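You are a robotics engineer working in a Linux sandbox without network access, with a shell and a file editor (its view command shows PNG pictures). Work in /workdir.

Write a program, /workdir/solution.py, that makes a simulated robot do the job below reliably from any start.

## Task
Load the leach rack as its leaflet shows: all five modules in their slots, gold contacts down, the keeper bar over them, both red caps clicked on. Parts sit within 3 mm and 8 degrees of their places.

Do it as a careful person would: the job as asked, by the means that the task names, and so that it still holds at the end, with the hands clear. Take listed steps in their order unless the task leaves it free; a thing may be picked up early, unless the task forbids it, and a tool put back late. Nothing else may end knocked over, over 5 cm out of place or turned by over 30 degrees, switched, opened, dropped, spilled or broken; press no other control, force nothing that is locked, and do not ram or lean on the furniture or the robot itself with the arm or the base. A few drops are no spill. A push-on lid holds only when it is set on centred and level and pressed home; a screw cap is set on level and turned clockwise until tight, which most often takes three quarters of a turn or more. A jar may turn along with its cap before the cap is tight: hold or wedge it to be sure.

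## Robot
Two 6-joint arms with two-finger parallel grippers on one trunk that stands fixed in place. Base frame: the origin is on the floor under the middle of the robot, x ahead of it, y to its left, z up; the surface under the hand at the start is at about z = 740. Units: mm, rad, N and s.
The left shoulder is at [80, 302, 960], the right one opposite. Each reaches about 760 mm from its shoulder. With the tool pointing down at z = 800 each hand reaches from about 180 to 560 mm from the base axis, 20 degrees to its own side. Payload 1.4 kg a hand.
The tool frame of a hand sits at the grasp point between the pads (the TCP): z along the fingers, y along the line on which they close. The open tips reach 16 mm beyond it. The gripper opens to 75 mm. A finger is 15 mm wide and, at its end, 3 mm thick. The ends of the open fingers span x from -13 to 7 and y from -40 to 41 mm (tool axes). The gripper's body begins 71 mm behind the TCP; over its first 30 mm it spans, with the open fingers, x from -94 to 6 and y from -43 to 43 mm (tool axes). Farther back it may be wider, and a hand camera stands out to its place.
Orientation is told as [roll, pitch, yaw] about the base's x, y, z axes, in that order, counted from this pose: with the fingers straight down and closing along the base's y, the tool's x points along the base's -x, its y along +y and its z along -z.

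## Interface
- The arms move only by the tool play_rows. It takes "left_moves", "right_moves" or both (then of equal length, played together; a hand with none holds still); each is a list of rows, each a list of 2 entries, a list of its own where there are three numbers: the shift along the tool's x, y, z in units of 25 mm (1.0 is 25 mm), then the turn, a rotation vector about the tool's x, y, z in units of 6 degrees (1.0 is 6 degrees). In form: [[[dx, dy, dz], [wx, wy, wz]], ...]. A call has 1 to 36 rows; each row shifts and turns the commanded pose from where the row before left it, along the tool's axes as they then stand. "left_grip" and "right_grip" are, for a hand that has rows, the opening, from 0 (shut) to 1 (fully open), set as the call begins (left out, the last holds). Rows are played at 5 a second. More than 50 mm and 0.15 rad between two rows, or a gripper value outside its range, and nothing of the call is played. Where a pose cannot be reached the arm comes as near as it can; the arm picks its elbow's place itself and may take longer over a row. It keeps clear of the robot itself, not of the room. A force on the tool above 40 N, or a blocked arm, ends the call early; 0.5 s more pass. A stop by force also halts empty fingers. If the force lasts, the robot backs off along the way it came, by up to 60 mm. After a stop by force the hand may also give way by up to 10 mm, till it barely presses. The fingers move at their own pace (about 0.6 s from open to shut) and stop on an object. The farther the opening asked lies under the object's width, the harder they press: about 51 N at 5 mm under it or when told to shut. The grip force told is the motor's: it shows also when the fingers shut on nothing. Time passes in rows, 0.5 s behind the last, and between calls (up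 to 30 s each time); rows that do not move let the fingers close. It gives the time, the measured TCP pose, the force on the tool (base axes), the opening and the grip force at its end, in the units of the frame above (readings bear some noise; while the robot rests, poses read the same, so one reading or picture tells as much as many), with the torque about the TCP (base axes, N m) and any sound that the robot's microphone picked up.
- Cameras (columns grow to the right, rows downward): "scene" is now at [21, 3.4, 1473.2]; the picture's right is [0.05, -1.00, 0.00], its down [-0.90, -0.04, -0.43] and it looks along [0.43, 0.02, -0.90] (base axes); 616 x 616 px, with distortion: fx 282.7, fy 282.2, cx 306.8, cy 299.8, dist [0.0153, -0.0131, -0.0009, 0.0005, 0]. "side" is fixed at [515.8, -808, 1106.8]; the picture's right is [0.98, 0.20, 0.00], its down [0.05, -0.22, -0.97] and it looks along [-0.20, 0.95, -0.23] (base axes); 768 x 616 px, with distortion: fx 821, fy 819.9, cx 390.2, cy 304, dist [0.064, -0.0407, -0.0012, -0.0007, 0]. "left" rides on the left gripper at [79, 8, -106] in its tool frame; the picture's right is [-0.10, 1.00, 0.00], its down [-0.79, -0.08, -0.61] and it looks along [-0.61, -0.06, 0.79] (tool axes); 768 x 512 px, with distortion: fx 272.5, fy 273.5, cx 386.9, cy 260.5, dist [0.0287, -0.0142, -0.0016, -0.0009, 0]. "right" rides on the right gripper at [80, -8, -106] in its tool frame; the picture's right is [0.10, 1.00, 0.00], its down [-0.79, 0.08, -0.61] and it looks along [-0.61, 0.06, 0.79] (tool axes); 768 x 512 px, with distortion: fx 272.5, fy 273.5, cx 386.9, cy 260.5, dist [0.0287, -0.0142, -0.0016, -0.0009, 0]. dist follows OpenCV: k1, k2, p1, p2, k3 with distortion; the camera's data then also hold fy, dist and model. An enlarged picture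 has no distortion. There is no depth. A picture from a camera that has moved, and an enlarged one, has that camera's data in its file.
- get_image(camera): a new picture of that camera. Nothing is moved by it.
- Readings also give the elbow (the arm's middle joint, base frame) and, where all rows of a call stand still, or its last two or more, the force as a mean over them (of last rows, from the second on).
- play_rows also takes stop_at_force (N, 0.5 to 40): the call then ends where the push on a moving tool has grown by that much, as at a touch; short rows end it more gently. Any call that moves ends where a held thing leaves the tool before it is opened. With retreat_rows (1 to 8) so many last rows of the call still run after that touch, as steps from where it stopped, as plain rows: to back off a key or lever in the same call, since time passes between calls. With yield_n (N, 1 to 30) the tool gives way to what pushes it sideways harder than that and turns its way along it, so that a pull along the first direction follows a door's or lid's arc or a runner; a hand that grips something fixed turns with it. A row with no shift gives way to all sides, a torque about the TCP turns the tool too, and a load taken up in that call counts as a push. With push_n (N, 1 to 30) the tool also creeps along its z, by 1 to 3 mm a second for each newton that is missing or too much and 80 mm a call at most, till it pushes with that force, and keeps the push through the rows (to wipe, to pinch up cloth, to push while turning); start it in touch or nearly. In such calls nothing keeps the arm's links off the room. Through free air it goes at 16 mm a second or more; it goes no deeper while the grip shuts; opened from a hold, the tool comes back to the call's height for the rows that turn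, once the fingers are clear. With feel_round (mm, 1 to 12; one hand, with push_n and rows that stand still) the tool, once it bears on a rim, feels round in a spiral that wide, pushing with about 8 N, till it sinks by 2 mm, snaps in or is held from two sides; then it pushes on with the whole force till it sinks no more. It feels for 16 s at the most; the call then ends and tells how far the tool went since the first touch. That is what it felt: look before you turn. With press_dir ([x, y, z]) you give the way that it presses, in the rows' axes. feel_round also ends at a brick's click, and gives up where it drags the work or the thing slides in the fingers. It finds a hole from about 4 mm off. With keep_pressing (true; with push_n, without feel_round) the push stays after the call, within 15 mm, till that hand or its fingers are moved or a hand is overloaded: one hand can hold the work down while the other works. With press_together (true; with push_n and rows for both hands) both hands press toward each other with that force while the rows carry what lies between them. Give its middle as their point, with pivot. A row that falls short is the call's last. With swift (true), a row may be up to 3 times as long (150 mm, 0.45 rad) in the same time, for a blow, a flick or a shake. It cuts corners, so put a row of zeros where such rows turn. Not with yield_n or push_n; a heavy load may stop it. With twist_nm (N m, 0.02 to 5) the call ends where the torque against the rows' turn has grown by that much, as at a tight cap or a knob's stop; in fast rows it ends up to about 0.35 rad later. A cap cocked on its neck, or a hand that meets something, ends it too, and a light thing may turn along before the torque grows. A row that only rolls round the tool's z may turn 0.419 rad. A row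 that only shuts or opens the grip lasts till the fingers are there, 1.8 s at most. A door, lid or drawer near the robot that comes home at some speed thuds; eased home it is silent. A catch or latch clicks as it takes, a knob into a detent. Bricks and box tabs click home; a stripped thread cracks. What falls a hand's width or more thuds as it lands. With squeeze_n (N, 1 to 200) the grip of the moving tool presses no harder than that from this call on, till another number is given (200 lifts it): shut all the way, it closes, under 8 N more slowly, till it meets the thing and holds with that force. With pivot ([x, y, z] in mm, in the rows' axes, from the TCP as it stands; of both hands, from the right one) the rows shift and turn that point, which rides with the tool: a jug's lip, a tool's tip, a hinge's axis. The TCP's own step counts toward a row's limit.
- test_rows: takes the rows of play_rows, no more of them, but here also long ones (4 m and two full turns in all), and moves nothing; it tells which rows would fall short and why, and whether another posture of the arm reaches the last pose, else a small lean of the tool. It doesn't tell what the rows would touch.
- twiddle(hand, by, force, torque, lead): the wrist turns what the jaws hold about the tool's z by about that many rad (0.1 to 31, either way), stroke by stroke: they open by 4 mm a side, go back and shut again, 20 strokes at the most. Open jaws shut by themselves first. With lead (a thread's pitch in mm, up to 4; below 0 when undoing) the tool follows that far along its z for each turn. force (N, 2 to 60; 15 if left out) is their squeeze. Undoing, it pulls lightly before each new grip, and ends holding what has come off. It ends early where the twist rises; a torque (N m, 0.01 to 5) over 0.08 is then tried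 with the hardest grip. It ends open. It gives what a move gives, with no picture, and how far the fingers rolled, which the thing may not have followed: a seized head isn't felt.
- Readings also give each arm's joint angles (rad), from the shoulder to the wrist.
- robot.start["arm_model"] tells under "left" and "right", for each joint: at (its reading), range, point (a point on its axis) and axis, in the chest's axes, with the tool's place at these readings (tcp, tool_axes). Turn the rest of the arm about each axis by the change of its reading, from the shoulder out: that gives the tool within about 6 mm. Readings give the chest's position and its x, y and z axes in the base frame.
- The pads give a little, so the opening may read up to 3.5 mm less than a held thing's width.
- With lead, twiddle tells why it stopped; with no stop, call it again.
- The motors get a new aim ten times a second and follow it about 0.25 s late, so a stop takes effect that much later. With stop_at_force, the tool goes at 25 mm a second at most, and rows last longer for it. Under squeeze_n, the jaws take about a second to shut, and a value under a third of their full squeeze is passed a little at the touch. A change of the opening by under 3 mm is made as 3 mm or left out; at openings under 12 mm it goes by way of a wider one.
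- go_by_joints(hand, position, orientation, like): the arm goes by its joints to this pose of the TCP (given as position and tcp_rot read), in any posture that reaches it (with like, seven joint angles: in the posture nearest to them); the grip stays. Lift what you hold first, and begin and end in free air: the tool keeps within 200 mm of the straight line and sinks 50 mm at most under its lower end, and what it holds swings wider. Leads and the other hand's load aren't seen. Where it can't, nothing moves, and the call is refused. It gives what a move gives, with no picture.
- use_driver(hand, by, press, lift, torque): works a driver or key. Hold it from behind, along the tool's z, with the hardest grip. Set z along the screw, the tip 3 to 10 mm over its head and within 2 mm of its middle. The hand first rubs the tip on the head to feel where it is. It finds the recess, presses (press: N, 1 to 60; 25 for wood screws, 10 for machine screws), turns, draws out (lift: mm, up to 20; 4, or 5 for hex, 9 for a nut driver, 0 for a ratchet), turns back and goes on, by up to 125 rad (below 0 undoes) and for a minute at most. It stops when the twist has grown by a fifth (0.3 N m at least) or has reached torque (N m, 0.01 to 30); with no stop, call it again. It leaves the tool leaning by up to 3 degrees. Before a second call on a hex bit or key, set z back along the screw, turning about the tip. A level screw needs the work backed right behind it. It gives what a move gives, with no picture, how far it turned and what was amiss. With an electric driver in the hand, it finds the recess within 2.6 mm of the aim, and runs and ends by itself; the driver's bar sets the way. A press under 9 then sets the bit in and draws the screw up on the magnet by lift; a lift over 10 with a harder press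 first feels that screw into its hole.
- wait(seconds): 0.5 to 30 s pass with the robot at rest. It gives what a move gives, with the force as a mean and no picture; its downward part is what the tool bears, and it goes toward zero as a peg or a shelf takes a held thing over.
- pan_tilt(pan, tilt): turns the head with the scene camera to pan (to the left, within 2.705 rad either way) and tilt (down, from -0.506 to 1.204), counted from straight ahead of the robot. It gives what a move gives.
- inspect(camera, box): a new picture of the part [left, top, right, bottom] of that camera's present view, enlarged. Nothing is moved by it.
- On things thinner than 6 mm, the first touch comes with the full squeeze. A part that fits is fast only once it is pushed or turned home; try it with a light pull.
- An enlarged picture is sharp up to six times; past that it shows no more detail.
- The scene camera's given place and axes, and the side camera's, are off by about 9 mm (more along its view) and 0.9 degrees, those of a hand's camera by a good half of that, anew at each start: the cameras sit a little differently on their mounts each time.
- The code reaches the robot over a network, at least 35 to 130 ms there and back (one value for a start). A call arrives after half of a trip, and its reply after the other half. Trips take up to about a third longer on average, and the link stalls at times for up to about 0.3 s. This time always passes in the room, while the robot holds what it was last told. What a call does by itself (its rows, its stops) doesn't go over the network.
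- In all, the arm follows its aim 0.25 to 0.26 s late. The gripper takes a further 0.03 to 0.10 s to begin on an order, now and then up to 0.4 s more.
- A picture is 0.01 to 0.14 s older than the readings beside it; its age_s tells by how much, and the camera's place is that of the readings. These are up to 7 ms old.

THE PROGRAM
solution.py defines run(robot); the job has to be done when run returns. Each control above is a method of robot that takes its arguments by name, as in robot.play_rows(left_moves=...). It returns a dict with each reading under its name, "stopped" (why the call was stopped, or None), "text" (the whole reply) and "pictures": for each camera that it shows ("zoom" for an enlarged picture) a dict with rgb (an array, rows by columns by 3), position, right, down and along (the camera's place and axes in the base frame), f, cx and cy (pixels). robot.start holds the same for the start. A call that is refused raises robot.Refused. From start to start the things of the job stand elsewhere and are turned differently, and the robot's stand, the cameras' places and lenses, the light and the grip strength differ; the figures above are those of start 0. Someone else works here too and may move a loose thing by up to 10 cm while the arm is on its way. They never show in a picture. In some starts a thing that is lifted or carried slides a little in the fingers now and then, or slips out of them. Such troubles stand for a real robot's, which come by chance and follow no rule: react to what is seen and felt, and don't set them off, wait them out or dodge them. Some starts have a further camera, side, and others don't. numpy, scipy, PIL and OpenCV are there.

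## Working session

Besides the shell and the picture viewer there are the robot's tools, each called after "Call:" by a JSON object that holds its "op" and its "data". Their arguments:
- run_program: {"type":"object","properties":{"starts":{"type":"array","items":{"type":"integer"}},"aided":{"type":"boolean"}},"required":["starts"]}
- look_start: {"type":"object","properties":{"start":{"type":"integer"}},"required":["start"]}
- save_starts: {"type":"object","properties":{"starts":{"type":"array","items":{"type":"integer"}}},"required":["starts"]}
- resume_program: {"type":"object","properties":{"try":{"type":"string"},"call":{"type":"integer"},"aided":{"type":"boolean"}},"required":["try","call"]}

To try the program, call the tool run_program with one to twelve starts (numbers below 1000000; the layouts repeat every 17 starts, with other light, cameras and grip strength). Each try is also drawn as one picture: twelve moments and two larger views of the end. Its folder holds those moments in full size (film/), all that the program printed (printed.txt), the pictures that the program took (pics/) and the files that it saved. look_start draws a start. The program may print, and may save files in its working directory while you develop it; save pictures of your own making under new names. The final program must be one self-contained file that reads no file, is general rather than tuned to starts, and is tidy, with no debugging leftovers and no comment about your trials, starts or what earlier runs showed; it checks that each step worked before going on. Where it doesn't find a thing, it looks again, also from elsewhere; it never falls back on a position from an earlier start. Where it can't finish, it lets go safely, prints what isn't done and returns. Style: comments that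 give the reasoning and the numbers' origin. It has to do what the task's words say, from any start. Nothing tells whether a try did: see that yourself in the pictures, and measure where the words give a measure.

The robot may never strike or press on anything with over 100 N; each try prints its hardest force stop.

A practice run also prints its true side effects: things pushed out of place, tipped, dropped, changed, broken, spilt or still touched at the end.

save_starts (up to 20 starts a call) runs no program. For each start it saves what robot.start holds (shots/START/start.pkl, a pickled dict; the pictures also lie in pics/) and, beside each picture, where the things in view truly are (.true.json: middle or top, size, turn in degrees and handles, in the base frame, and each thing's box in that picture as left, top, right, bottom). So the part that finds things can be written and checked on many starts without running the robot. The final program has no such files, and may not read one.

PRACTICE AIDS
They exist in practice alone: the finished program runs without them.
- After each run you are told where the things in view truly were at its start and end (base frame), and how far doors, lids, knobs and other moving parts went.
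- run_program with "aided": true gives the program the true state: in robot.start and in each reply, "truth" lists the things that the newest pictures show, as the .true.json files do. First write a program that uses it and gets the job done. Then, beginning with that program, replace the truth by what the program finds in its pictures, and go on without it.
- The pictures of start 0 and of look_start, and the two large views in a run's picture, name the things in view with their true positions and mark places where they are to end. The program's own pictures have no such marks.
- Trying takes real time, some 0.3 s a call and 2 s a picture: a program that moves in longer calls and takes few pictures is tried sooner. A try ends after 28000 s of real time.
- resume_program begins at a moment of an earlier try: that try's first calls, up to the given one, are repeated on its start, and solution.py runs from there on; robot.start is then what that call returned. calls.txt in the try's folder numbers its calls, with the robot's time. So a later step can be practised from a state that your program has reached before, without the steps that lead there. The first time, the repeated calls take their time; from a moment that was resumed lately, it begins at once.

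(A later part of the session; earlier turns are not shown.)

```bash
cd /workdir && cat src/b2_shape.py
```

```text
# ---------------------------------------------------------------- shapes, and fitting them to pictures

class Solid:
    """A convex body, given by its corners."""

    def __init__(self, corners):
        self.corners = np.asarray(corners, float)
        hull = ConvexHull(self.corners)
        self.planes = np.unique(hull.equations.round(6), axis=0)
        self.edges = []
        for face, (simplex, neighbours) in enumerate(zip(hull.simplices, hull.neighbors)):
            for k, other in enumerate(neighbours):
                normals = hull.equations[[face, other], :3]
                if other > face and normals[0] @ normals[1] < 0.9999:
                    self.edges.append((*self.corners[np.delete(simplex, k)], normals))
        self.wire = np.vstack([self.corners] + [spaced(a, b, 5) for a, b, _ in self.edges])

    def outline(self, eye, spacing):
        """Points of the silhouette and its directions, such that View.normals point outward."""
        points, directions = [], []
        for a, b, normals in self.edges:
            facing = normals @ (eye - a)
            if facing[0] * facing[1] < 0:
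                line = spaced(a, b, spacing)
                points.append(line)
                directions += [unit(b - a) * np.sign(np.cross(b - a, a - eye) @ normals.sum(0))] * len(line)
        return np.vstack(points), np.array(directions)

    def blocks(self, eye, points, margin, depth=1.0):
        """Whether the body, grown by margin, lies on the rays from the eye to depth times as far as the points."""
        room = margin - self.planes[:, :3] @ eye - self.planes[:, 3]
        rate = (points - eye) @ self.planes[:, :3].T + 1e-9
        enters = np.where(rate < 0, room / rate, 0).max(1)
        leaves = np.where(rate > 0, room / rate, depth).min(1)
        return (enters > 0) & (enters < np.minimum(leaves, depth))

    def distance(self, points):
        """A lower bound of the points' least distance from the body; below zero inside."""
        return (points @ self.planes[:, :3].T + self.planes[:, 3]).max(1).min()


def spaced(a, b, spacing):
    count = int(np.linalg.norm(b - a) / spacing) + 1
    return np.linspace(a, b, 2 * count + 1)[1::2]


def rim(length, width, radius, z=0.0, at=(0, 0)):
    """Corners of a rounded rectangle, counterclockwise."""
    corners = []
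    for k, (sx, sy) in enumerate([(1, 1), (-1, 1), (-1, -1), (1, -1)]):
        for angle in (k + np.linspace(0, 1, 6 if radius else 1)) * np.pi / 2:
            corners.append([at[0] + sx * (length / 2 - radius) + radius * np.cos(angle),
                            at[1] + sy * (width / 2 - radius) + radius * np.sin(angle), z])
    corners = np.array(corners)
    return corners[np.linalg.norm(corners - np.roll(corners, 1, 0), axis=1) > 1e-6]


def block(length, width, low, high, radius=0.0, at=(0, 0)):
    return Solid(np.vstack([rim(length, width, radius, z, at) for z in (low, high)]))


def rod(width, low, high, at=(0, 0)):
    return block(width, width, low, high, width / 2, at)


def curve(corners, spacing):
    """Points and directions along a closed line on a face that looks up; outward if counterclockwise."""
    legs = [(spaced(a, b, spacing), unit(a - b)) for a, b in zip(corners, np.roll(corners, -1, 0))]
    return np.vstack([line for line, _ in legs]), np.vstack([[way] * len(line) for line, way in legs])


class Shape:
    """A thing's bodies, and what tells it from its surroundings in a picture.

    tint makes an image that is higher on the thing than beside it. The thing is fitted by the
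    silhouette of its faces (if any) and by the closed curves on its top.
    """

    def __init__(self, name, solids, tint=None, faces=None, curves=(), spacing=2.5, patches=()):
        self.patches = patches
        self.name, self.solids, self.tint, self.curves, self.spacing = name, solids, tint, curves, spacing
        self.faces = solids if faces is None else faces
        self.corners = np.vstack([solid.corners for solid in solids])
        self.wire = np.vstack([solid.wire for solid in solids])
        self.size = np.ptp(self.corners, axis=0)

    def outline(self, view, pose, others):
        """Points of the outline that this view should show, and their directions (the thing's axes)."""
        eye = apply(inverse(pose), view.eye)
        pieces = []
        for face in self.faces:
            points, directions = face.outline(eye, self.spacing)
            free = np.ones(len(points), bool)
            for other in self.faces:
                if other is not face:
                    free &= ~other.blocks(eye, points, 0.5, depth=3)
            pieces.append((points[free], directions[free]))
        for points, directions in self.curves:
            free = np.ones(len(points), bool)
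            for solid in self.solids:
                free &= ~solid.blocks(eye, points + Z * 0.7, 0.5)
            pieces.append((points[free], directions[free]))
        points, directions = (np.vstack(part) for part in zip(*pieces))
        world = apply(pose, points)
        free = view.inside(view.pixels(world), 4)
        for shape, place in [*others, *view.hiding]:
            back = inverse(place)
            for solid in shape.solids:
                free &= ~solid.blocks(apply(back, view.eye), apply(back, world), 0.6)
        return points[free], directions[free]


def clearance(a, pose_a, b, pose_b):
    """About the least distance between two shapes."""
    a_in_b = inverse(pose_b) @ pose_a
    wire_a, wire_b = apply(a_in_b, a.wire), apply(inverse(a_in_b), b.wire)
    return min([solid.distance(wire_a) for solid in b.solids] + [solid.distance(wire_b) for solid in a.solids])


def search(shape, pose, view, others, steps, blur):
    """Of the poses these steps away, the one whose outline lies best on edges in the view."""
    points, directions = shape.outline(view, pose, others)
    if len(points) < 8:
        return pose
    points, directions = points[::len(points) // 120 + 1], directions[::len(points) // 120 + 1]
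    blur = max(blur * view.scale(pose[:3, 3]), 1.0)
    soft = cv2.GaussianBlur(view.tinted(shape.tint), (0, 0), blur)
    normals = view.normals(apply(pose, points), directions @ pose[:3, :3].T)[1]
    moved = Rotation.from_rotvec(steps[:, 3:]).as_matrix() @ points.T + steps[:, :3, None]
    pixels = view.pixels(apply(pose, moved.transpose(0, 2, 1)))
    drop = sample(soft, pixels - normals * blur) - sample(soft, pixels + normals * blur)
    # The root counts many faint edges for more than a few strong ones.
    return nudged(pose, steps[(np.sign(drop) * np.sqrt(np.abs(drop))).mean(1).argmax()])


def grid(**spans):
    """All steps with x, y, z, roll, pitch or yaw = (limit, pitch of the grid)."""
    axes = [np.arange(-round(spans[name][0] / spans[name][1]), round(spans[name][0] / spans[name][1]) + 1)
            * spans[name][1] if name in spans else [0.0] for name in ("x", "y", "z", "roll", "pitch", "yaw")]
    return np.stack(np.meshgrid(*axes, indexing="ij"), -1).reshape(-1, 6)


def spread(shift, turn):
    """Standard deviations of a pose along (mm) and about (degrees) its own axes."""
    return np.r_[np.broadcast_to(shift, 3), np.broadcast_to(turn, 3) * DEG]


class Fit:
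    """A shape's pose from its edges in some views, held to the prior where they tell nothing.

    share is the part of the expected outline that was found in each view, and doubt the standard
    deviations left.
    """

    def __init__(self, shape, prior, prior_doubt, views, others=(), start=None, reaches=(3.0, 1.5, 0.8)):
        self.pose = prior if start is None else start
        for reach in reaches:
            edges = [self.edges(shape, view, others, reach) for view in views]
            for _ in range(4):
                information = np.diag(prior_doubt ** -2.0)
                pull = information @ gap(self.pose, prior)
                self.share = []
                for view, (points, found, normals, strong) in zip(views, edges):
                    world = apply(self.pose, points)
                    pixels, scale = view.pixels(world), view.scale(world)
                    off = ((found - pixels) * normals).sum(1) / scale
                    rates = np.stack([((view.pixels(world + 0.01 * axis) - pixels) * normals).sum(1)
                                      for axis in self.pose[:3, :3].T], 1) / (0.01 * scale[:, None])
                    rows = np.c_[rates, np.cross(points, rates)]
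                    noise = np.hypot(0.15, 0.4 / scale)
                    # Neighbouring points err alike, so a view counts as a dozen readings at most.
                    weight = strong / (1 + (off / np.maximum(noise, reach / 3)) ** 2) ** 2
                    weight *= min(1, 12 / max(len(points), 1)) / noise ** 2
                    # Sheen and shadow shrink or swell a whole outline by some 0.3 mm; that part of
                    # the misfit is taken out, lest it be read as distance.
                    swell = weight / (weight.sum() + 0.3 ** -2)
                    rows, off = rows - swell @ rows, off - swell @ off
                    information += rows.T @ (rows * weight[:, None])
                    pull += rows.T @ (weight * off)
                    self.share.append(np.sum(strong & (np.abs(off) < np.hypot(0.5, 1.7 / scale)))
                                      / max(len(points), 12))
                self.pose = nudged(self.pose, np.linalg.solve(information, pull))
        self.doubt = np.sqrt(np.diag(np.linalg.inv(information)))

    def edges(self, shape, view, others, reach):
        points, directions = shape.outline(view, self.pose, others)
        pixels, normals = view.normals(apply(self.pose, points), directions @ self.pose[:3, :3].T)
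        if not len(points):
            return points, pixels, normals, np.zeros(0, bool)
        image = view.tinted(shape.tint)
        scale = view.scale(self.pose[:3, 3])
        found, _ = steepest_rise(-image, pixels, normals, max(reach * scale, 2.0))
        across = normals * max(0.5 * scale, 1.5)
        drop = sample(image, found - across) - sample(image, found + across)
        return points, found, normals, drop > 1


# Tints are scaled so that a drop of 1 across an edge is well above the grain.
def brightness(rgb):
    grey = rgb.mean(-1)
    return grey / (0.08 * np.percentile(grey, 90))


def darkness(rgb):
    return -brightness(rgb)


def greenness(rgb):
    return (rgb[..., 1] - rgb[..., 2]) / (rgb.mean(-1) + 25) / 0.07


def blueness(rgb):
    return (rgb[..., 2] - rgb[..., 1]) / (rgb.mean(-1) + 25) / 0.06


def redness(rgb):
    return (rgb[..., 0] - rgb[..., 1]) / (rgb.mean(-1) + 25) / 0.15


# The kit's sizes in mm, measured in the cameras' pictures. Each part's frame has its origin in
# the middle of its underside and x along its length.
PLATE_Z = 756.0     # the top at about 740, plus the board and the rack's plate of 8 mm each
HOLES = [(x, y) for x in (-33, -11, 11, 33) for y in (-48, -16, 16, 48)]
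POST_X, SHOULDER_Z, PIN_TIP_Z, SOCKET_Z = 68.0, 31.0, 48.5, 14.0
LONG_SLOTS, SHORT_SLOTS = (-44, 0, 44), (-22, 22)

RACK = Shape("rack",
             [block(156, 152, -8, 0, 8)]
             + [block(12, 13, 0, SOCKET_Z, at=(x, side * y))
                for slots, y in ((LONG_SLOTS, 65), (SHORT_SLOTS, 32)) for x in slots for side in (-1, 1)]
             + [rod(width, 0, top, (side * POST_X, 0))
                for width, top in ((12, SHOULDER_Z), (6, PIN_TIP_Z)) for side in (-1, 1)],
             brightness, faces=[],
             curves=[curve(rim(156, 152, 8), 4)]
             + [curve(rim(8, 8, 4, at=hole)[::-2], 4) for hole in HOLES],
             patches=[(8, 20), (10, 20)])
LONG = Shape("long module", [block(133.3, 3, 0, 30)], greenness, faces=[block(133.3, 1.3, 0, 30)],
             patches=[(2, 0), (3.5, 0)])
SHORT = Shape("short module", [block(67.6, 3, 0, 30)], blueness, faces=[block(67.6, 1.2, 3, 30)], spacing=1.5,
              patches=[(1.2, 0), (2, 0), (3, 0)])
BAR = Shape("keeper bar", [block(156, 22, 0, 8, 4), block(50, 12, 8, 28, 2)], blueness,
            curves=[curve(rim(7, 7, 3.5, 8, (side * POST_X, 0))[::-1], 2) for side in (-1, 1)],
            patches=[(5, 9), (9, 9)])
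BOARD = Shape("board", [block(270, 540, -8, 0)], darkness, faces=[], curves=[curve(rim(270, 540, 0), 8)])
STAND = Shape("robot's stand", [block(270, 900, 700, 875, at=(35, 0))])
CAP = Shape("cap", [Solid(np.vstack([rim(width, width, width / 2, z)
                                     for width, z in ((14.6, 0), (15.6, 1), (15.6, 15), (14, 16))]))],
            redness, spacing=1.5, patches=[(3, 6)])
HOLDERS = {module: Shape("holders", [block(13, 12, 0, 11, at=(side * (module.size[0] / 2 - 1.7), 0))
                                     for side in (-1, 1)]) for module in (LONG, SHORT)}


@functools.lru_cache(None)
def gripper(opening):
    """Fingers, body, wrist and camera in the tool frame (see FINGER_EDGES and the robot's data)."""
    solids = [block(100, 86, -110, -71, at=(-44, 0)), rod(70, -200, -110, (-44, 0)),
              block(44, 48, -128, -86, at=(82, 0)), block(70, 20, -135, -100, at=(30, 0))]
    # A finger's sections from its end up: z, x of its back, thickness.
    sections = [(15.5, -6, 2.8), (-9, -26, 6.8), (-43, -58, 20), (-71, -84, 25)]
    for finger, piece in itertools.product((-1, 1), (sections[:2], sections[1:])):
        solids.append(Solid([[x, finger * (opening / 2 + y), z] for z, back, thick in piece
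                             for x, y in ((7, 0), (7, thick), (back, 0), (back, thick / 2))]))
    return Shape("gripper", solids)
```

```bash
cd /workdir && cat src/c_arm.py
```

```text
# ---------------------------------------------------------------- arms

JOINTS = [0, 1, 3, 4, 5, 6]     # the third of the seven listed joints is a dummy


class Chain:
    """Kinematics of one arm, from the start's arm_model."""

    def __init__(self, model, chest):
        self.zero = np.array(model["at"])[JOINTS]
        self.low, self.high = np.array(model["range"])[JOINTS].T
        self.low[2] = 0.2       # keeps the elbow from straightening, where the arm's aim is ill defined
        self.points = apply(chest, np.array(model["point"])[JOINTS])
        self.axes = unit(np.array(model["axis"])[JOINTS]) @ chest[:3, :3].T
        self.tool = chest @ frame(model["tcp"], Rotation.from_matrix(np.array(model["tool_axes"]).T).as_matrix())

    def links(self, q):
        """The tool's pose, and a point on each joint's axis with that axis."""
        pose, points, axes = np.eye(4), [], []
        for point, axis, angle in zip(self.points, self.axes, q - self.zero):
            points.append(pose[:3, :3] @ point + pose[:3, 3])
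            axes.append(pose[:3, :3] @ axis)
            turn = rot(axis * angle)
            pose = pose @ frame(point - turn @ point, turn)
        return pose @ self.tool, np.array(points), np.array(axes)

    def pose(self, q):
        return self.links(q)[0]

    def jacobian(self, q):
        pose, points, axes = self.links(q)
        return pose, np.vstack([np.cross(axes, pose[:3, 3] - points).T, axes.T])

    def solve(self, goal, q):
        """Joint angles for that pose by damped steps from q, and the error left in mm."""
        weight = np.array([1, 1, 1, 200, 200, 200.0])
        for _ in range(40):
            pose, jacobian = self.jacobian(q)
            error = np.r_[goal[:3, 3] - pose[:3, 3], rotvec(goal[:3, :3] @ pose[:3, :3].T)] * weight
            left = np.linalg.norm(error)
            if left < 0.005:
                break
            jacobian *= weight[:, None]
            step = np.linalg.solve(jacobian.T @ jacobian + np.eye(6) * (1 + 5 * left), jacobian.T @ error)
            q = np.clip(q + step * min(1, 0.4 / np.abs(step).max()), self.low, self.high)
        return q, left


# A joint comes to rest this far short of its aim (rad), on the side that it came from.
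FRICTION_LAG = np.array([0.005, 0.018, 0.009, 0.009, 0.009, 0.007])
STIFFNESS = np.array([80, 80, 80, 10, 10, 10.0])    # N m per rad, from the joints' give under a push
ROW_MM, ROW_RAD = 40.0, 0.13    # under the limits of a row, 50 mm and 0.15 rad


class Arm:
    """One arm. Poses are true ones: the motors' angles plus offsets found with the hand camera."""

    def __init__(self, robot, side, out_of_step):
        self.robot, self.side, self.out_of_step = robot, side, out_of_step
        self.sign = 1 if side == "left" else -1
        start = robot.start
        chest = frame(start["chest position"], Rotation.from_matrix(np.array(start["chest axes"]).T).as_matrix())
        self.chain = Chain(start["arm_model"][side], chest)
        self.offsets = np.zeros(6)
        self.mount = MOUNTS[side]
        self.lens = View(start["pictures"][side], self.mount)
        self.lag = {1: FRICTION_LAG.copy(), -1: -FRICTION_LAG}      # by the side a joint comes from
        self.take_reading(start)
        self.wanted, self.aim, self.sides = self.motors, self.motors, np.ones(6)
        self.command = self.chain.pose(self.aim)

    def take_reading(self, reply):
        self.reply = reply
        turn = Rotation.from_euler("xyz", reply[self.side + "_tcp_rot"]).as_matrix() @ pointing_down(0, 0)
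        read = frame(reply[self.side + "_position"], turn)
        self.motors = self.chain.solve(read, np.array(reply[self.side + "_joint angles"])[JOINTS])[0]
        self.opening = reply[self.side + "_grip_width"]

    @property
    def pose(self):
        return self.chain.pose(self.motors + self.offsets)

    @property
    def hand(self):
        return gripper(round(self.opening)), self.pose

    def heard(self, sound):
        """Whether the latest call picked up this sound."""
        return any(line.startswith("heard") and sound in line for line in self.reply["text"].splitlines())

    def angles(self, goal):
        """Motor angles that truly put the tool there."""
        q, error = self.chain.solve(goal, self.chain.zero)
        if error > 3:
            q, error = self.chain.solve(goal, self.motors + self.offsets)
        if error > 3:
            raise Trouble(f"the {self.side} arm does not reach {goal[:3, 3].round()}")
        return q - self.offsets

    def play(self, aims, opening=None, **options):
        """Play rows through these motor angles; long legs are cut into rows of allowed length."""
        rows = []
        for aim in aims:
            count = 1
            while True:
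                poses = [self.command] + [self.chain.pose(q) for q in np.linspace(self.aim, aim, count + 1)[1:]]
                steps = np.array([gap(a, b) for a, b in zip(poses, poses[1:])])
                excess = max(np.linalg.norm(steps[:, :3], axis=1).max() / ROW_MM,
                             np.linalg.norm(steps[:, 3:], axis=1).max() / ROW_RAD)
                if excess <= 1:
                    break
                count = int(count * excess) + 1
            rows += [[list(step[:3] / 25), list(step[3:] / (6 * DEG))] for step in steps]
            self.aim, self.command = np.array(aim), poses[-1]
        if opening is not None:
            options[self.side + "_grip"] = opening / FULL_OPENING
        for first in range(0, len(rows), 36):
            self.take_reading(self.robot.play_rows(**{self.side + "_moves": rows[first:first + 36]}, **options))
            if self.reply["stopped"]:
                self.wanted = self.aim = self.motors
                self.command = self.chain.pose(self.aim)
                self.out_of_step.update(("left", "right"))
                return False
        return True

    def get_in_step(self):
        """Rows are steps from the commanded pose, which a stop leaves uncertain in both arms; this sets it anew."""
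        if self.side in self.out_of_step:
            turn = Rotation.from_matrix(self.command[:3, :3] @ pointing_down(0, 0).T)
            self.take_reading(self.robot.go_by_joints(
                hand=self.side, position=list(self.command[:3, 3]), orientation=list(turn.as_euler("xyz")),
                like=list(np.insert(self.aim, 2, 0))))
            if not self.reply["stopped"]:
                self.out_of_step.remove(self.side)

    def follow(self, path, opening=None, **options):
        """Go through these motor angles, aiming beyond each by the lag that friction will cause."""
        aims, last = [], self.wanted
        for q in path:
            sides = np.where(np.abs(q - last) > 0.002, np.sign(last - q), self.sides)
            if (sides != self.sides).any():
                self.sides = sides
                aims.append(last - self.lags())
            aims.append(q - self.lags())
            last = q
        self.wanted = last
        if not self.play(aims + aims[-1:], opening, **options):
            raise Trouble(f"the {self.side} arm was stopped: {self.reply['stopped']}")

    def lags(self):
        return np.where(self.sides > 0, self.lag[1], self.lag[-1])

    def grip(self, opening, **options):
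        self.play([self.aim], opening, **options)

    def line(self, start, shift, count):
        """Motor angles along a straight shift from the angles start, in count legs."""
        pose, path = self.chain.pose(start + self.offsets), [start + self.offsets]
        for part in np.arange(1, count + 1) / count:
            path.append(self.chain.solve(shifted(pose, shift * part), path[-1])[0])
        return [q - self.offsets for q in path[1:]]

    def slide(self, shift, step=12.0, **options):
        self.follow(self.line(self.wanted, shift, int(np.linalg.norm(shift) / step) + 1), **options)

    def crossing(self, end, height):
        """Motor angles for the way up to that height, across, and down to the angles end."""
        def raised(q):
            rise = height - self.chain.pose(q + self.offsets)[2, 3]
            return [q] + (self.line(q, Z * rise, int(rise / 20) + 1) if rise > 1 else [])

        up, down = raised(self.wanted), raised(end)
        count = int(np.abs(down[-1] - up[-1]).max() / 0.1) + 2
        across = [raised(q)[-1] for q in np.linspace(up[-1], down[-1], count)[1:-1]]
        return up[1:] + across + down[::-1]

    def approach(self, goal, run_up=30.0, height=None, opening=None):
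        """Come down on the goal so that every joint arrives on the move and from a known side."""
        end = self.angles(goal)
        lead = self.line(end, Z * run_up, 1)[0] - end
        # Joints that a plain descent hardly turns get a run of their own, early in the descent.
        extra = np.where(lead < -0.002, -1, 1) * np.maximum(FRICTION_LAG + 0.016 - np.abs(lead), 0)
        top = end + lead + extra
        height = height or self.chain.pose(top + self.offsets)[2, 3]
        self.follow(self.crossing(top, height)
                    + [end + lead * 2 / 3 + extra / 2, end + lead / 3 + extra / 6, end], opening)
        for side in (1, -1):
            self.lag[side] += np.where(self.sides == side, 0.3 * np.clip(self.motors - end, -0.01, 0.01), 0)

    def press(self, force):
        """Aim so far beyond the present pose that the joints' springs push straight down with this force."""
        jacobian = self.chain.jacobian(self.wanted + self.offsets)[1]
        give = -force * jacobian[2] / 1000 / STIFFNESS
        if not self.play([self.wanted - self.lags() + give] * 2):
            raise Trouble(f"the {self.side} arm was stopped: {self.reply['stopped']}")

    def picture(self, points=None):
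        """A view from the hand camera, enlarged round these points if any are given."""
        if points is None:
            picture = self.robot.get_image(camera=self.side)["pictures"][self.side]
        else:
            box = zoom_box(self.lens, self.pose @ self.mount, points, 3)
            picture = self.robot.inspect(camera=self.side, box=box)["pictures"]["zoom"]
        self.motors = self.chain.solve(given_pose(picture) @ inverse(MOUNTS[self.side]), self.motors)[0]
        self.last_picture = picture
        return View(picture, self.pose @ self.mount, [self.hand])


def zoom_box(lens, pose, points, most):
    """A box round the points with the picture's proportions, enlarging so many times at the most."""
    pixels = np.clip(lens.pixels(points, pose), 0, lens.size)
    low, high = pixels.min(0), pixels.max(0)
    size = lens.size * np.clip(((high - low) / lens.size).max(), 1 / most, 1)
    corner = np.clip((low + high - size) / 2, 0, lens.size - size)
    return [int(v) for v in np.r_[corner, corner + size]]


class Head:
    """The scene camera, turned once toward the work and then left still."""

    def __init__(self, robot):
        self.robot = robot
        self.error = np.eye(4)

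    def turn_to(self, point):
        toward = point - np.array(self.robot.start["pictures"]["scene"]["position"])
        tilt = np.arctan2(-toward[2], np.hypot(*toward[:2]))
        self.robot.pan_tilt(pan=float(np.arctan2(toward[1], toward[0])), tilt=float(min(tilt, 1.2)))
        picture = self.robot.get_image(camera="scene")["pictures"]["scene"]
        self.lens = View(picture, given_pose(picture))

    def picture(self, points):
        box = zoom_box(self.lens, self.lens.pose @ self.error, points, 6)
        picture = self.robot.inspect(camera="scene", box=box)["pictures"]["zoom"]
        return View(picture, given_pose(picture) @ self.error)


def square(middle, half):
    return np.asarray(middle) + np.array([[1, 1, 0], [1, -1, 0], [-1, 1, 0], [-1, -1, 0]]) * half
```

```bash
cd /workdir && sed -n 1,270p src/d_job.py
```

```text
# ---------------------------------------------------------------- finding things

def blobs(shape, view, z):
    """Level poses at height z for each patch of the shape's tint that has about its length."""
    image = view.tinted(shape.tint)
    scale = view.scale(view.on_plane(view.size / 2, z))[0]
    poses = []
    for threshold, thinnest in shape.patches:
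        mask = cv2.morphologyEx((image > threshold).astype(np.uint8), cv2.MORPH_CLOSE, disc(4 * scale))
        mask = cv2.morphologyEx(mask, cv2.MORPH_OPEN, disc(thinnest * scale))
        for contour in cv2.findContours(mask, cv2.RETR_LIST, cv2.CHAIN_APPROX_NONE)[0]:
            if len(contour) < shape.size[0] * scale:
                continue
            ground = view.on_plane(contour[:, 0], z + shape.corners[:, 2].mean())
            middle, (length, width), angle = cv2.minAreaRect(ground[:, :2].astype(np.float32))
            if width > length:
                length, width, angle = width, length, angle + 90
            # Seen at a slant, a thing's height adds to both its length and its width.
            if 0.7 * shape.size[0] < length < shape.size[0] + 1.3 * shape.size[2] + 6 \
                    and width < shape.size[1] + 1.3 * shape.size[2] + 6:
                if all(np.hypot(*(pose[:2, 3] - middle)) > 3 for pose in poses):
                    poses.append(level([*middle, z], angle * DEG))
    return poses


def disc(width):
    return cv2.getStructuringElement(cv2.MORPH_ELLIPSE, (int(width) | 1,) * 2)


def settle(shape, pose, view, others, span, doubt):
    """Search within span mm of the pose, coarsely and then finely, and fit the best place."""
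    start = pose
    while True:
        step = max(span / 8, 0.8)
        turn = step / shape.size[0] * 2
        turns = {} if shape is CAP else {"yaw": (min(4 * turn, 0.25), min(turn, 0.06))}
        start = search(shape, start, view, others, grid(x=(span, step), y=(span, step), **turns), step)
        if step < 1.6:
            return Fit(shape, pose, doubt, [view], others, start)
        span = 2.5 * step


def best_of(fits):
    return max(fits, key=lambda fit: sum(fit.share))


# ---------------------------------------------------------------- the job

# The leaflet's steps in their order, as poses in the rack's frame. Within a step the far seat,
# which is the hardest to reach, gets the first choice of the parts.
SEATS = ([(LONG, level([x, 0, 0], 90 * DEG)) for x in LONG_SLOTS[::-1]]
         + [(SHORT, level([x, 0, 0], 90 * DEG)) for x in SHORT_SLOTS[::-1]]
         + [(BAR, level([0, 0, SHOULDER_Z], 0))]
         + [(CAP, level([side * POST_X, 0, SHOULDER_Z + 8], 0)) for side in (1, -1)])
MODULES = len(LONG_SLOTS + SHORT_SLOTS)

# How each thing is handled: the width gripped, the opening to let it go, how far it sinks from
# first touch, and its grips, the best first. A grip is the height of the fingertips over the
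# thing's origin, their distance from its middle, and the opening with which they come down.
Handling = collections.namedtuple("Handling", "width free sink grips")
HANDLING = {LONG: Handling(3, 13, SOCKET_Z, [(16, 0, 28), (16, 20, 28), (16, 40, 28), (16, 0, 15)]),
            SHORT: Handling(3, 13, SOCKET_Z, [(16, 0, 28), (16, 12, 28), (16, 0, 15)]),
            BAR: Handling(12, 28, PIN_TIP_Z - SHOULDER_Z, [(12, 0, 38), (12, 12, 38), (17, 0, 26)]),
            CAP: Handling(15.6, 28, PIN_TIP_Z - SHOULDER_Z - 8, [(5, 0, 36), (5, 0, 27), (9.5, 0, 36), (9.5, 0, 27)]),
            RACK: Handling(12, 36, 0, [(18, POST_X, 36), (22, POST_X, 28)])}
LEANS = (-12, -22, -32, 0, 15, -42)     # at -12 degrees a push on the fingertips hardly loads the wrist
Plan = collections.namedtuple("Plan", "cost arm pose seat grasp opening")
TIP = np.array([0.5, 0, 15.5])      # the middle of the fingers' ends in the tool frame


def grasp_of(tip, lean, offset):
    """The tool in a part's frame, its camera toward -x, with the lowest corner of the fingers at height tip."""
    turn = pointing_down(0, lean)
    return frame(np.array([-offset, 0, tip + 6.5 * abs(np.sin(lean))]) - turn @ TIP, turn)


def turned(shape, pose):
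    """The poses in which the part looks the same."""
    count = 12 if shape is CAP else 2
    return [pose @ level([0, 0, 0], 2 * np.pi * k / count) for k in range(count)]


def between_pads(held):
    """The held pose after the pads have laid the part's y axis along their own."""
    across = held[:3, 1] * np.sign(held[1, 1])
    turn = rot(np.cross(across, Y)) @ held[:3, :3]
    middle = apply(held, Z * 15) * [1, 0, 1]
    return frame(middle - turn @ Z * 15, turn)


def ends_off(shape, place, pose):
    """How far the two ends of a part at this pose lie from those of its place, in the place's axes."""
    ends = np.outer([-1, 1], X) * (0 if shape is CAP else shape.size[0] / 2)
    return apply(inverse(place) @ pose, ends) - ends


class Job:
    def __init__(self, robot):
        self.robot = robot
        out_of_step = set()
        self.arms = [Arm(robot, side, out_of_step) for side in ("left", "right")]
        self.head = Head(robot)
        self.rack = self.board = None
        self.loose = []         # (shape, pose) of the parts that lie about
        self.seated = []        # (shape, pose in the rack's frame)
        self.holders = []       # (shape, pose) of the blocks in which the modules stood
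        self.drawn = 0          # how far the rack has been drawn toward the robot

    # ------------------------------------------------------------ getting to know the place

    @property
    def travel_height(self):
        """A module hangs 33 mm under the TCP, and the bar's handle stands 59 mm over the plate."""
        return (PLATE_Z if self.rack is None else self.rack[2, 3]) + 108

    def park(self, arm):
        """Beside the board and well over the things there, out of the scene camera's way."""
        goal = frame([290, arm.sign * 440, 960], pointing_down(arm.sign * 20 * DEG, 0))
        if np.linalg.norm(arm.pose[:3, 3] - goal[:3, 3]) > 30:
            arm.follow(arm.crossing(arm.angles(goal), self.travel_height + 20))
        arm.get_in_step()

    def search_rack(self, z, doubt):
        for x, y in itertools.product((470, 340, 600), (0, 200, -200)):
            view = self.head.picture(square([x, y, z], 220))
            for pose in blobs(RACK, view, z):
                close = self.head.picture(square(pose[:3, 3], 110))
                fit = best_of(settle(RACK, pose @ level([0, 0, 0], turn), close, [], 10, doubt)
                              for turn in (0, 90 * DEG))
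                if fit.share[0] > 0.7:
                    return max(turned(RACK, fit.pose), key=lambda pose: pose[0, 0])
        raise Trouble("the rack is not to be seen")

    def calibrate(self):
        """Find the joints' offsets, the cameras' true poses and the rack's, from looks at the rack."""
        by_head = self.search_rack(PLATE_Z, spread(15, 2))
        # The scene camera errs most along its view, so the table's height is the better guess there.
        spot = self.head.lens.on_plane(self.head.lens.pixels(by_head[:3, 3]), PLATE_Z)[0]
        self.rack = guess = level(spot, yaw_of(by_head))
        sights = self.sights = []
        middles = [arm.angles(frame([400, arm.sign * 150, 820], pointing_down(0, 0))) for arm in self.arms]

        def adjust():
            def misfit(x):
                rack = level(guess[:3, 3] + x[12:15], yaw_of(guess) + x[15])
                off = [gap(rack, self.arms[i].chain.pose(q + x[6 * i:6 * i + 6]) @ self.arms[i].mount @ seen)
                       for i, q, seen in sights]
                # The offsets may turn the tool by degrees, but they shift it by some millimetres only.
                shifts = [gap(arm.chain.pose(q), arm.chain.pose(q + x[6 * i:6 * i + 6]))[:3]
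                          for i, (arm, q) in enumerate(zip(self.arms, middles))]
                return np.r_[(np.array(off) / spread(0.7, 0.2)).ravel(), x[:12] / 0.06, np.ravel(shifts) / 5,
                             x[12:] / [15, 15, 10, 0.02]]

            x = least_squares(misfit, np.zeros(16), x_scale="jac").x
            self.arms[0].offsets, self.arms[1].offsets = x[:6], x[6:12]
            self.rack = level(guess[:3, 3] + x[12:15], yaw_of(guess) + x[15])
            self.residual = misfit(x)[:-22].reshape(-1, 6) * spread(0.7, 0.2)

        for index, arm in enumerate(self.arms):
            pictures, before = [], len(sights)
            for yaw, leans, distance in ((0, (-5, -20, -35), 270), (-45, (0, -15, -30, -40), 240),
                                         (-90, (-10, -25, -40), 230), (-75, (-35, -45), 200),
                                         (-20, (-35, -45), 200), (30, (-15, -30, -40), 230)):
                goals = (self.viewpoint(arm, self.rack[:3, 3], arm.sign * yaw, lean, distance) for lean in leans)
                goal = next((goal for goal in goals if self.strain(arm, goal, FULL_OPENING, []) < np.inf), None)
                if goal is None:
                    continue
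                arm.approach(goal, height=self.travel_height + 20, opening=FULL_OPENING)
                view = arm.picture()
                pictures.append(arm.last_picture)
                if len(pictures) == 1:
                    arm.mount = find_mount(arm.side, pictures)
                    view.pose = arm.pose @ arm.mount
                for rise in (0, -20, 20):
                    fit = settle(RACK, shifted(self.rack, Z * rise), view, [], 45, spread(20, 5))
                    fit = Fit(RACK, fit.pose, spread(20, 5), [view], reaches=(6, 3, 3, 1.5, 0.8, 0.8))
                    if fit.share[0] > 0.8:
                        sights.append((index, arm.motors, inverse(view.pose) @ fit.pose))
                        adjust()
                        break
            if len(sights) - before < 2:
                raise Trouble(f"the {arm.side} hand's camera does not make out the rack")
            arm.mount = find_mount(arm.side, pictures)
            adjust()
            self.park(arm)

        def head_misfit(x):
            moved = nudged(self.head.lens.pose, x) @ inverse(self.head.lens.pose) @ by_head
            return np.r_[gap(self.rack, moved) / spread([0.2, 0.2, 0.7], [0.3, 0.3, 0.1]), x / spread([10, 10, 20], 1)]

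        self.head.error = nudged(np.eye(4), least_squares(head_misfit, np.zeros(6)).x)
        board = self.rack @ frame([0, 0, -8])
        view = self.head.picture(square(board[:3, 3], 330))
        self.board = settle(BOARD, board, view, [], 80, spread([50, 50, 0.1], [0.01, 0.01, 10])).pose

    def viewpoint(self, arm, point, yaw, lean, distance):
        """A tool pose, well over the rack's height, from which the hand camera has a free view of the point."""
        turn = pointing_down(yaw * DEG, lean * DEG)
        # The view is free from the picture's top down to the fingertips, 33 degrees off the tool's z.
        goal = frame(point - turn @ (arm.mount[:3, 3] + distance * (rot(-Y * 19 * DEG) @ Z)), turn)
        goal[2, 3] = max(goal[2, 3], self.rack[2, 3] + 90)
        return goal

    def floor(self, point):
        """The height of what a thing at this place would stand on."""
        for shape, pose in ((RACK, self.rack), (BOARD, self.board)):
            if np.all(np.abs(apply(inverse(pose), point)[:2]) < shape.size[:2] / 2):
                return pose[2, 3]
        return self.board[2, 3] - 8

    def surroundings(self, rack=None, without=None):
        """All that is known to stand about, as (shape, pose)."""
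        rack = self.rack if rack is None else rack
        things = [(RACK, rack)] + [(shape, rack @ seat) for shape, seat in self.seated]
        return things + [(shape, pose) for shape, pose in self.loose if pose is not without] + self.holders

    def spot_parts(self, view):
        """Replace what is known of the loose parts in this view by what it shows."""
        fixed = [(RACK, self.rack)] + [(shape, self.rack @ seat) for shape, seat in self.seated]
        self.loose = [(shape, pose) for shape, pose in self.loose
                      if not view.inside(view.pixels(apply(pose, shape.corners)), 8).all()]
        for shape in (BAR, CAP, LONG, SHORT):
            found = []
            for pose in blobs(shape, view, self.board[2, 3]):
                pixel = view.pixels(pose[:3, 3])
                pose[:3, 3] = view.on_plane(pixel, self.floor(pose[:3, 3]))[0]
                others = fixed + ([(HOLDERS[shape], pose)] if shape in HOLDERS else [])
                tilt = 5 if shape is BAR else 0.5       # the bar may hang over the board's edge
                fit = settle(shape, pose, view, others, 8, spread([8, 8, 0.7], [tilt, tilt, 8]))
                if fit.share[0] > 0.55 and view.inside(view.pixels(apply(fit.pose, shape.corners))).all():
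                    found.append(fit)
            for fit in sorted(found, key=lambda fit: -fit.share[0]):
                if all(clearance(shape, fit.pose, other, pose) > 0 for other, pose in self.loose + fixed[1:]):
                    self.loose.append((shape, fit.pose))
                    if shape in HOLDERS and all(np.hypot(*gap(fit.pose, pose)[:2]) > 20 for _, pose in self.holders):
                        self.holders.append((HOLDERS[shape], fit.pose))

    def survey(self, wanted):
        """Look over the board, and round it while fewer parts are known than wanted lists."""
        tiles = [(0, y) for y in (-180, 180, 0)] + list(itertools.product((-110, 110), (-90, 90, -270, 270)))
        for number, (x, y) in enumerate(tiles):
            if number >= 3 and self.knows(wanted):
                break
            self.spot_parts(self.head.picture(square(apply(self.board, [x, y, 0]), 150)))
        say('survey', [(shape.name, pose[:3, 3].round()) for shape, pose in self.loose])

    def knows(self, wanted):
        have = [shape for shape, _ in self.loose]
        return all(have.count(shape) >= wanted.count(shape) for shape in wanted)

    def take_stock(self):
        """With the hands out of the way, see where the rack stands and how many seats are filled."""
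        for arm in self.arms:
            self.park(arm)
        standing = spread([4, 4, 0.01], [0.01, 0.01, 2])
        view = self.head.picture(square(self.rack[:3, 3] + Z * 20, 105))
        fit = settle(RACK, self.rack, view, self.surroundings()[1:], 10, standing)
        if fit.share[0] < 0.6:
            raise Trouble("rack lost")
        self.rack = fit.pose
        expected = SEATS[:len(self.seated) + 1]
        self.seated = []
        for shape, seat in expected:
            others = [(RACK, self.rack)] + [(kind, self.rack @ place) for kind, place in expected if place is not seat]
            doubt = spread([0.3, 0.3, 3], 0.5) if shape is CAP else spread([3, 0.5, 3], [1, 3, 0.5])
            fit = Fit(shape, self.rack @ seat, doubt, [view], others)
            off = ends_off(shape, self.rack @ seat, fit.pose)
            if seat is expected[-1][1]: say('  check', len(_Rec.log), shape.name, off.ravel().round(1), np.round(fit.share, 2))
            if fit.share[0] < 0.55:
```

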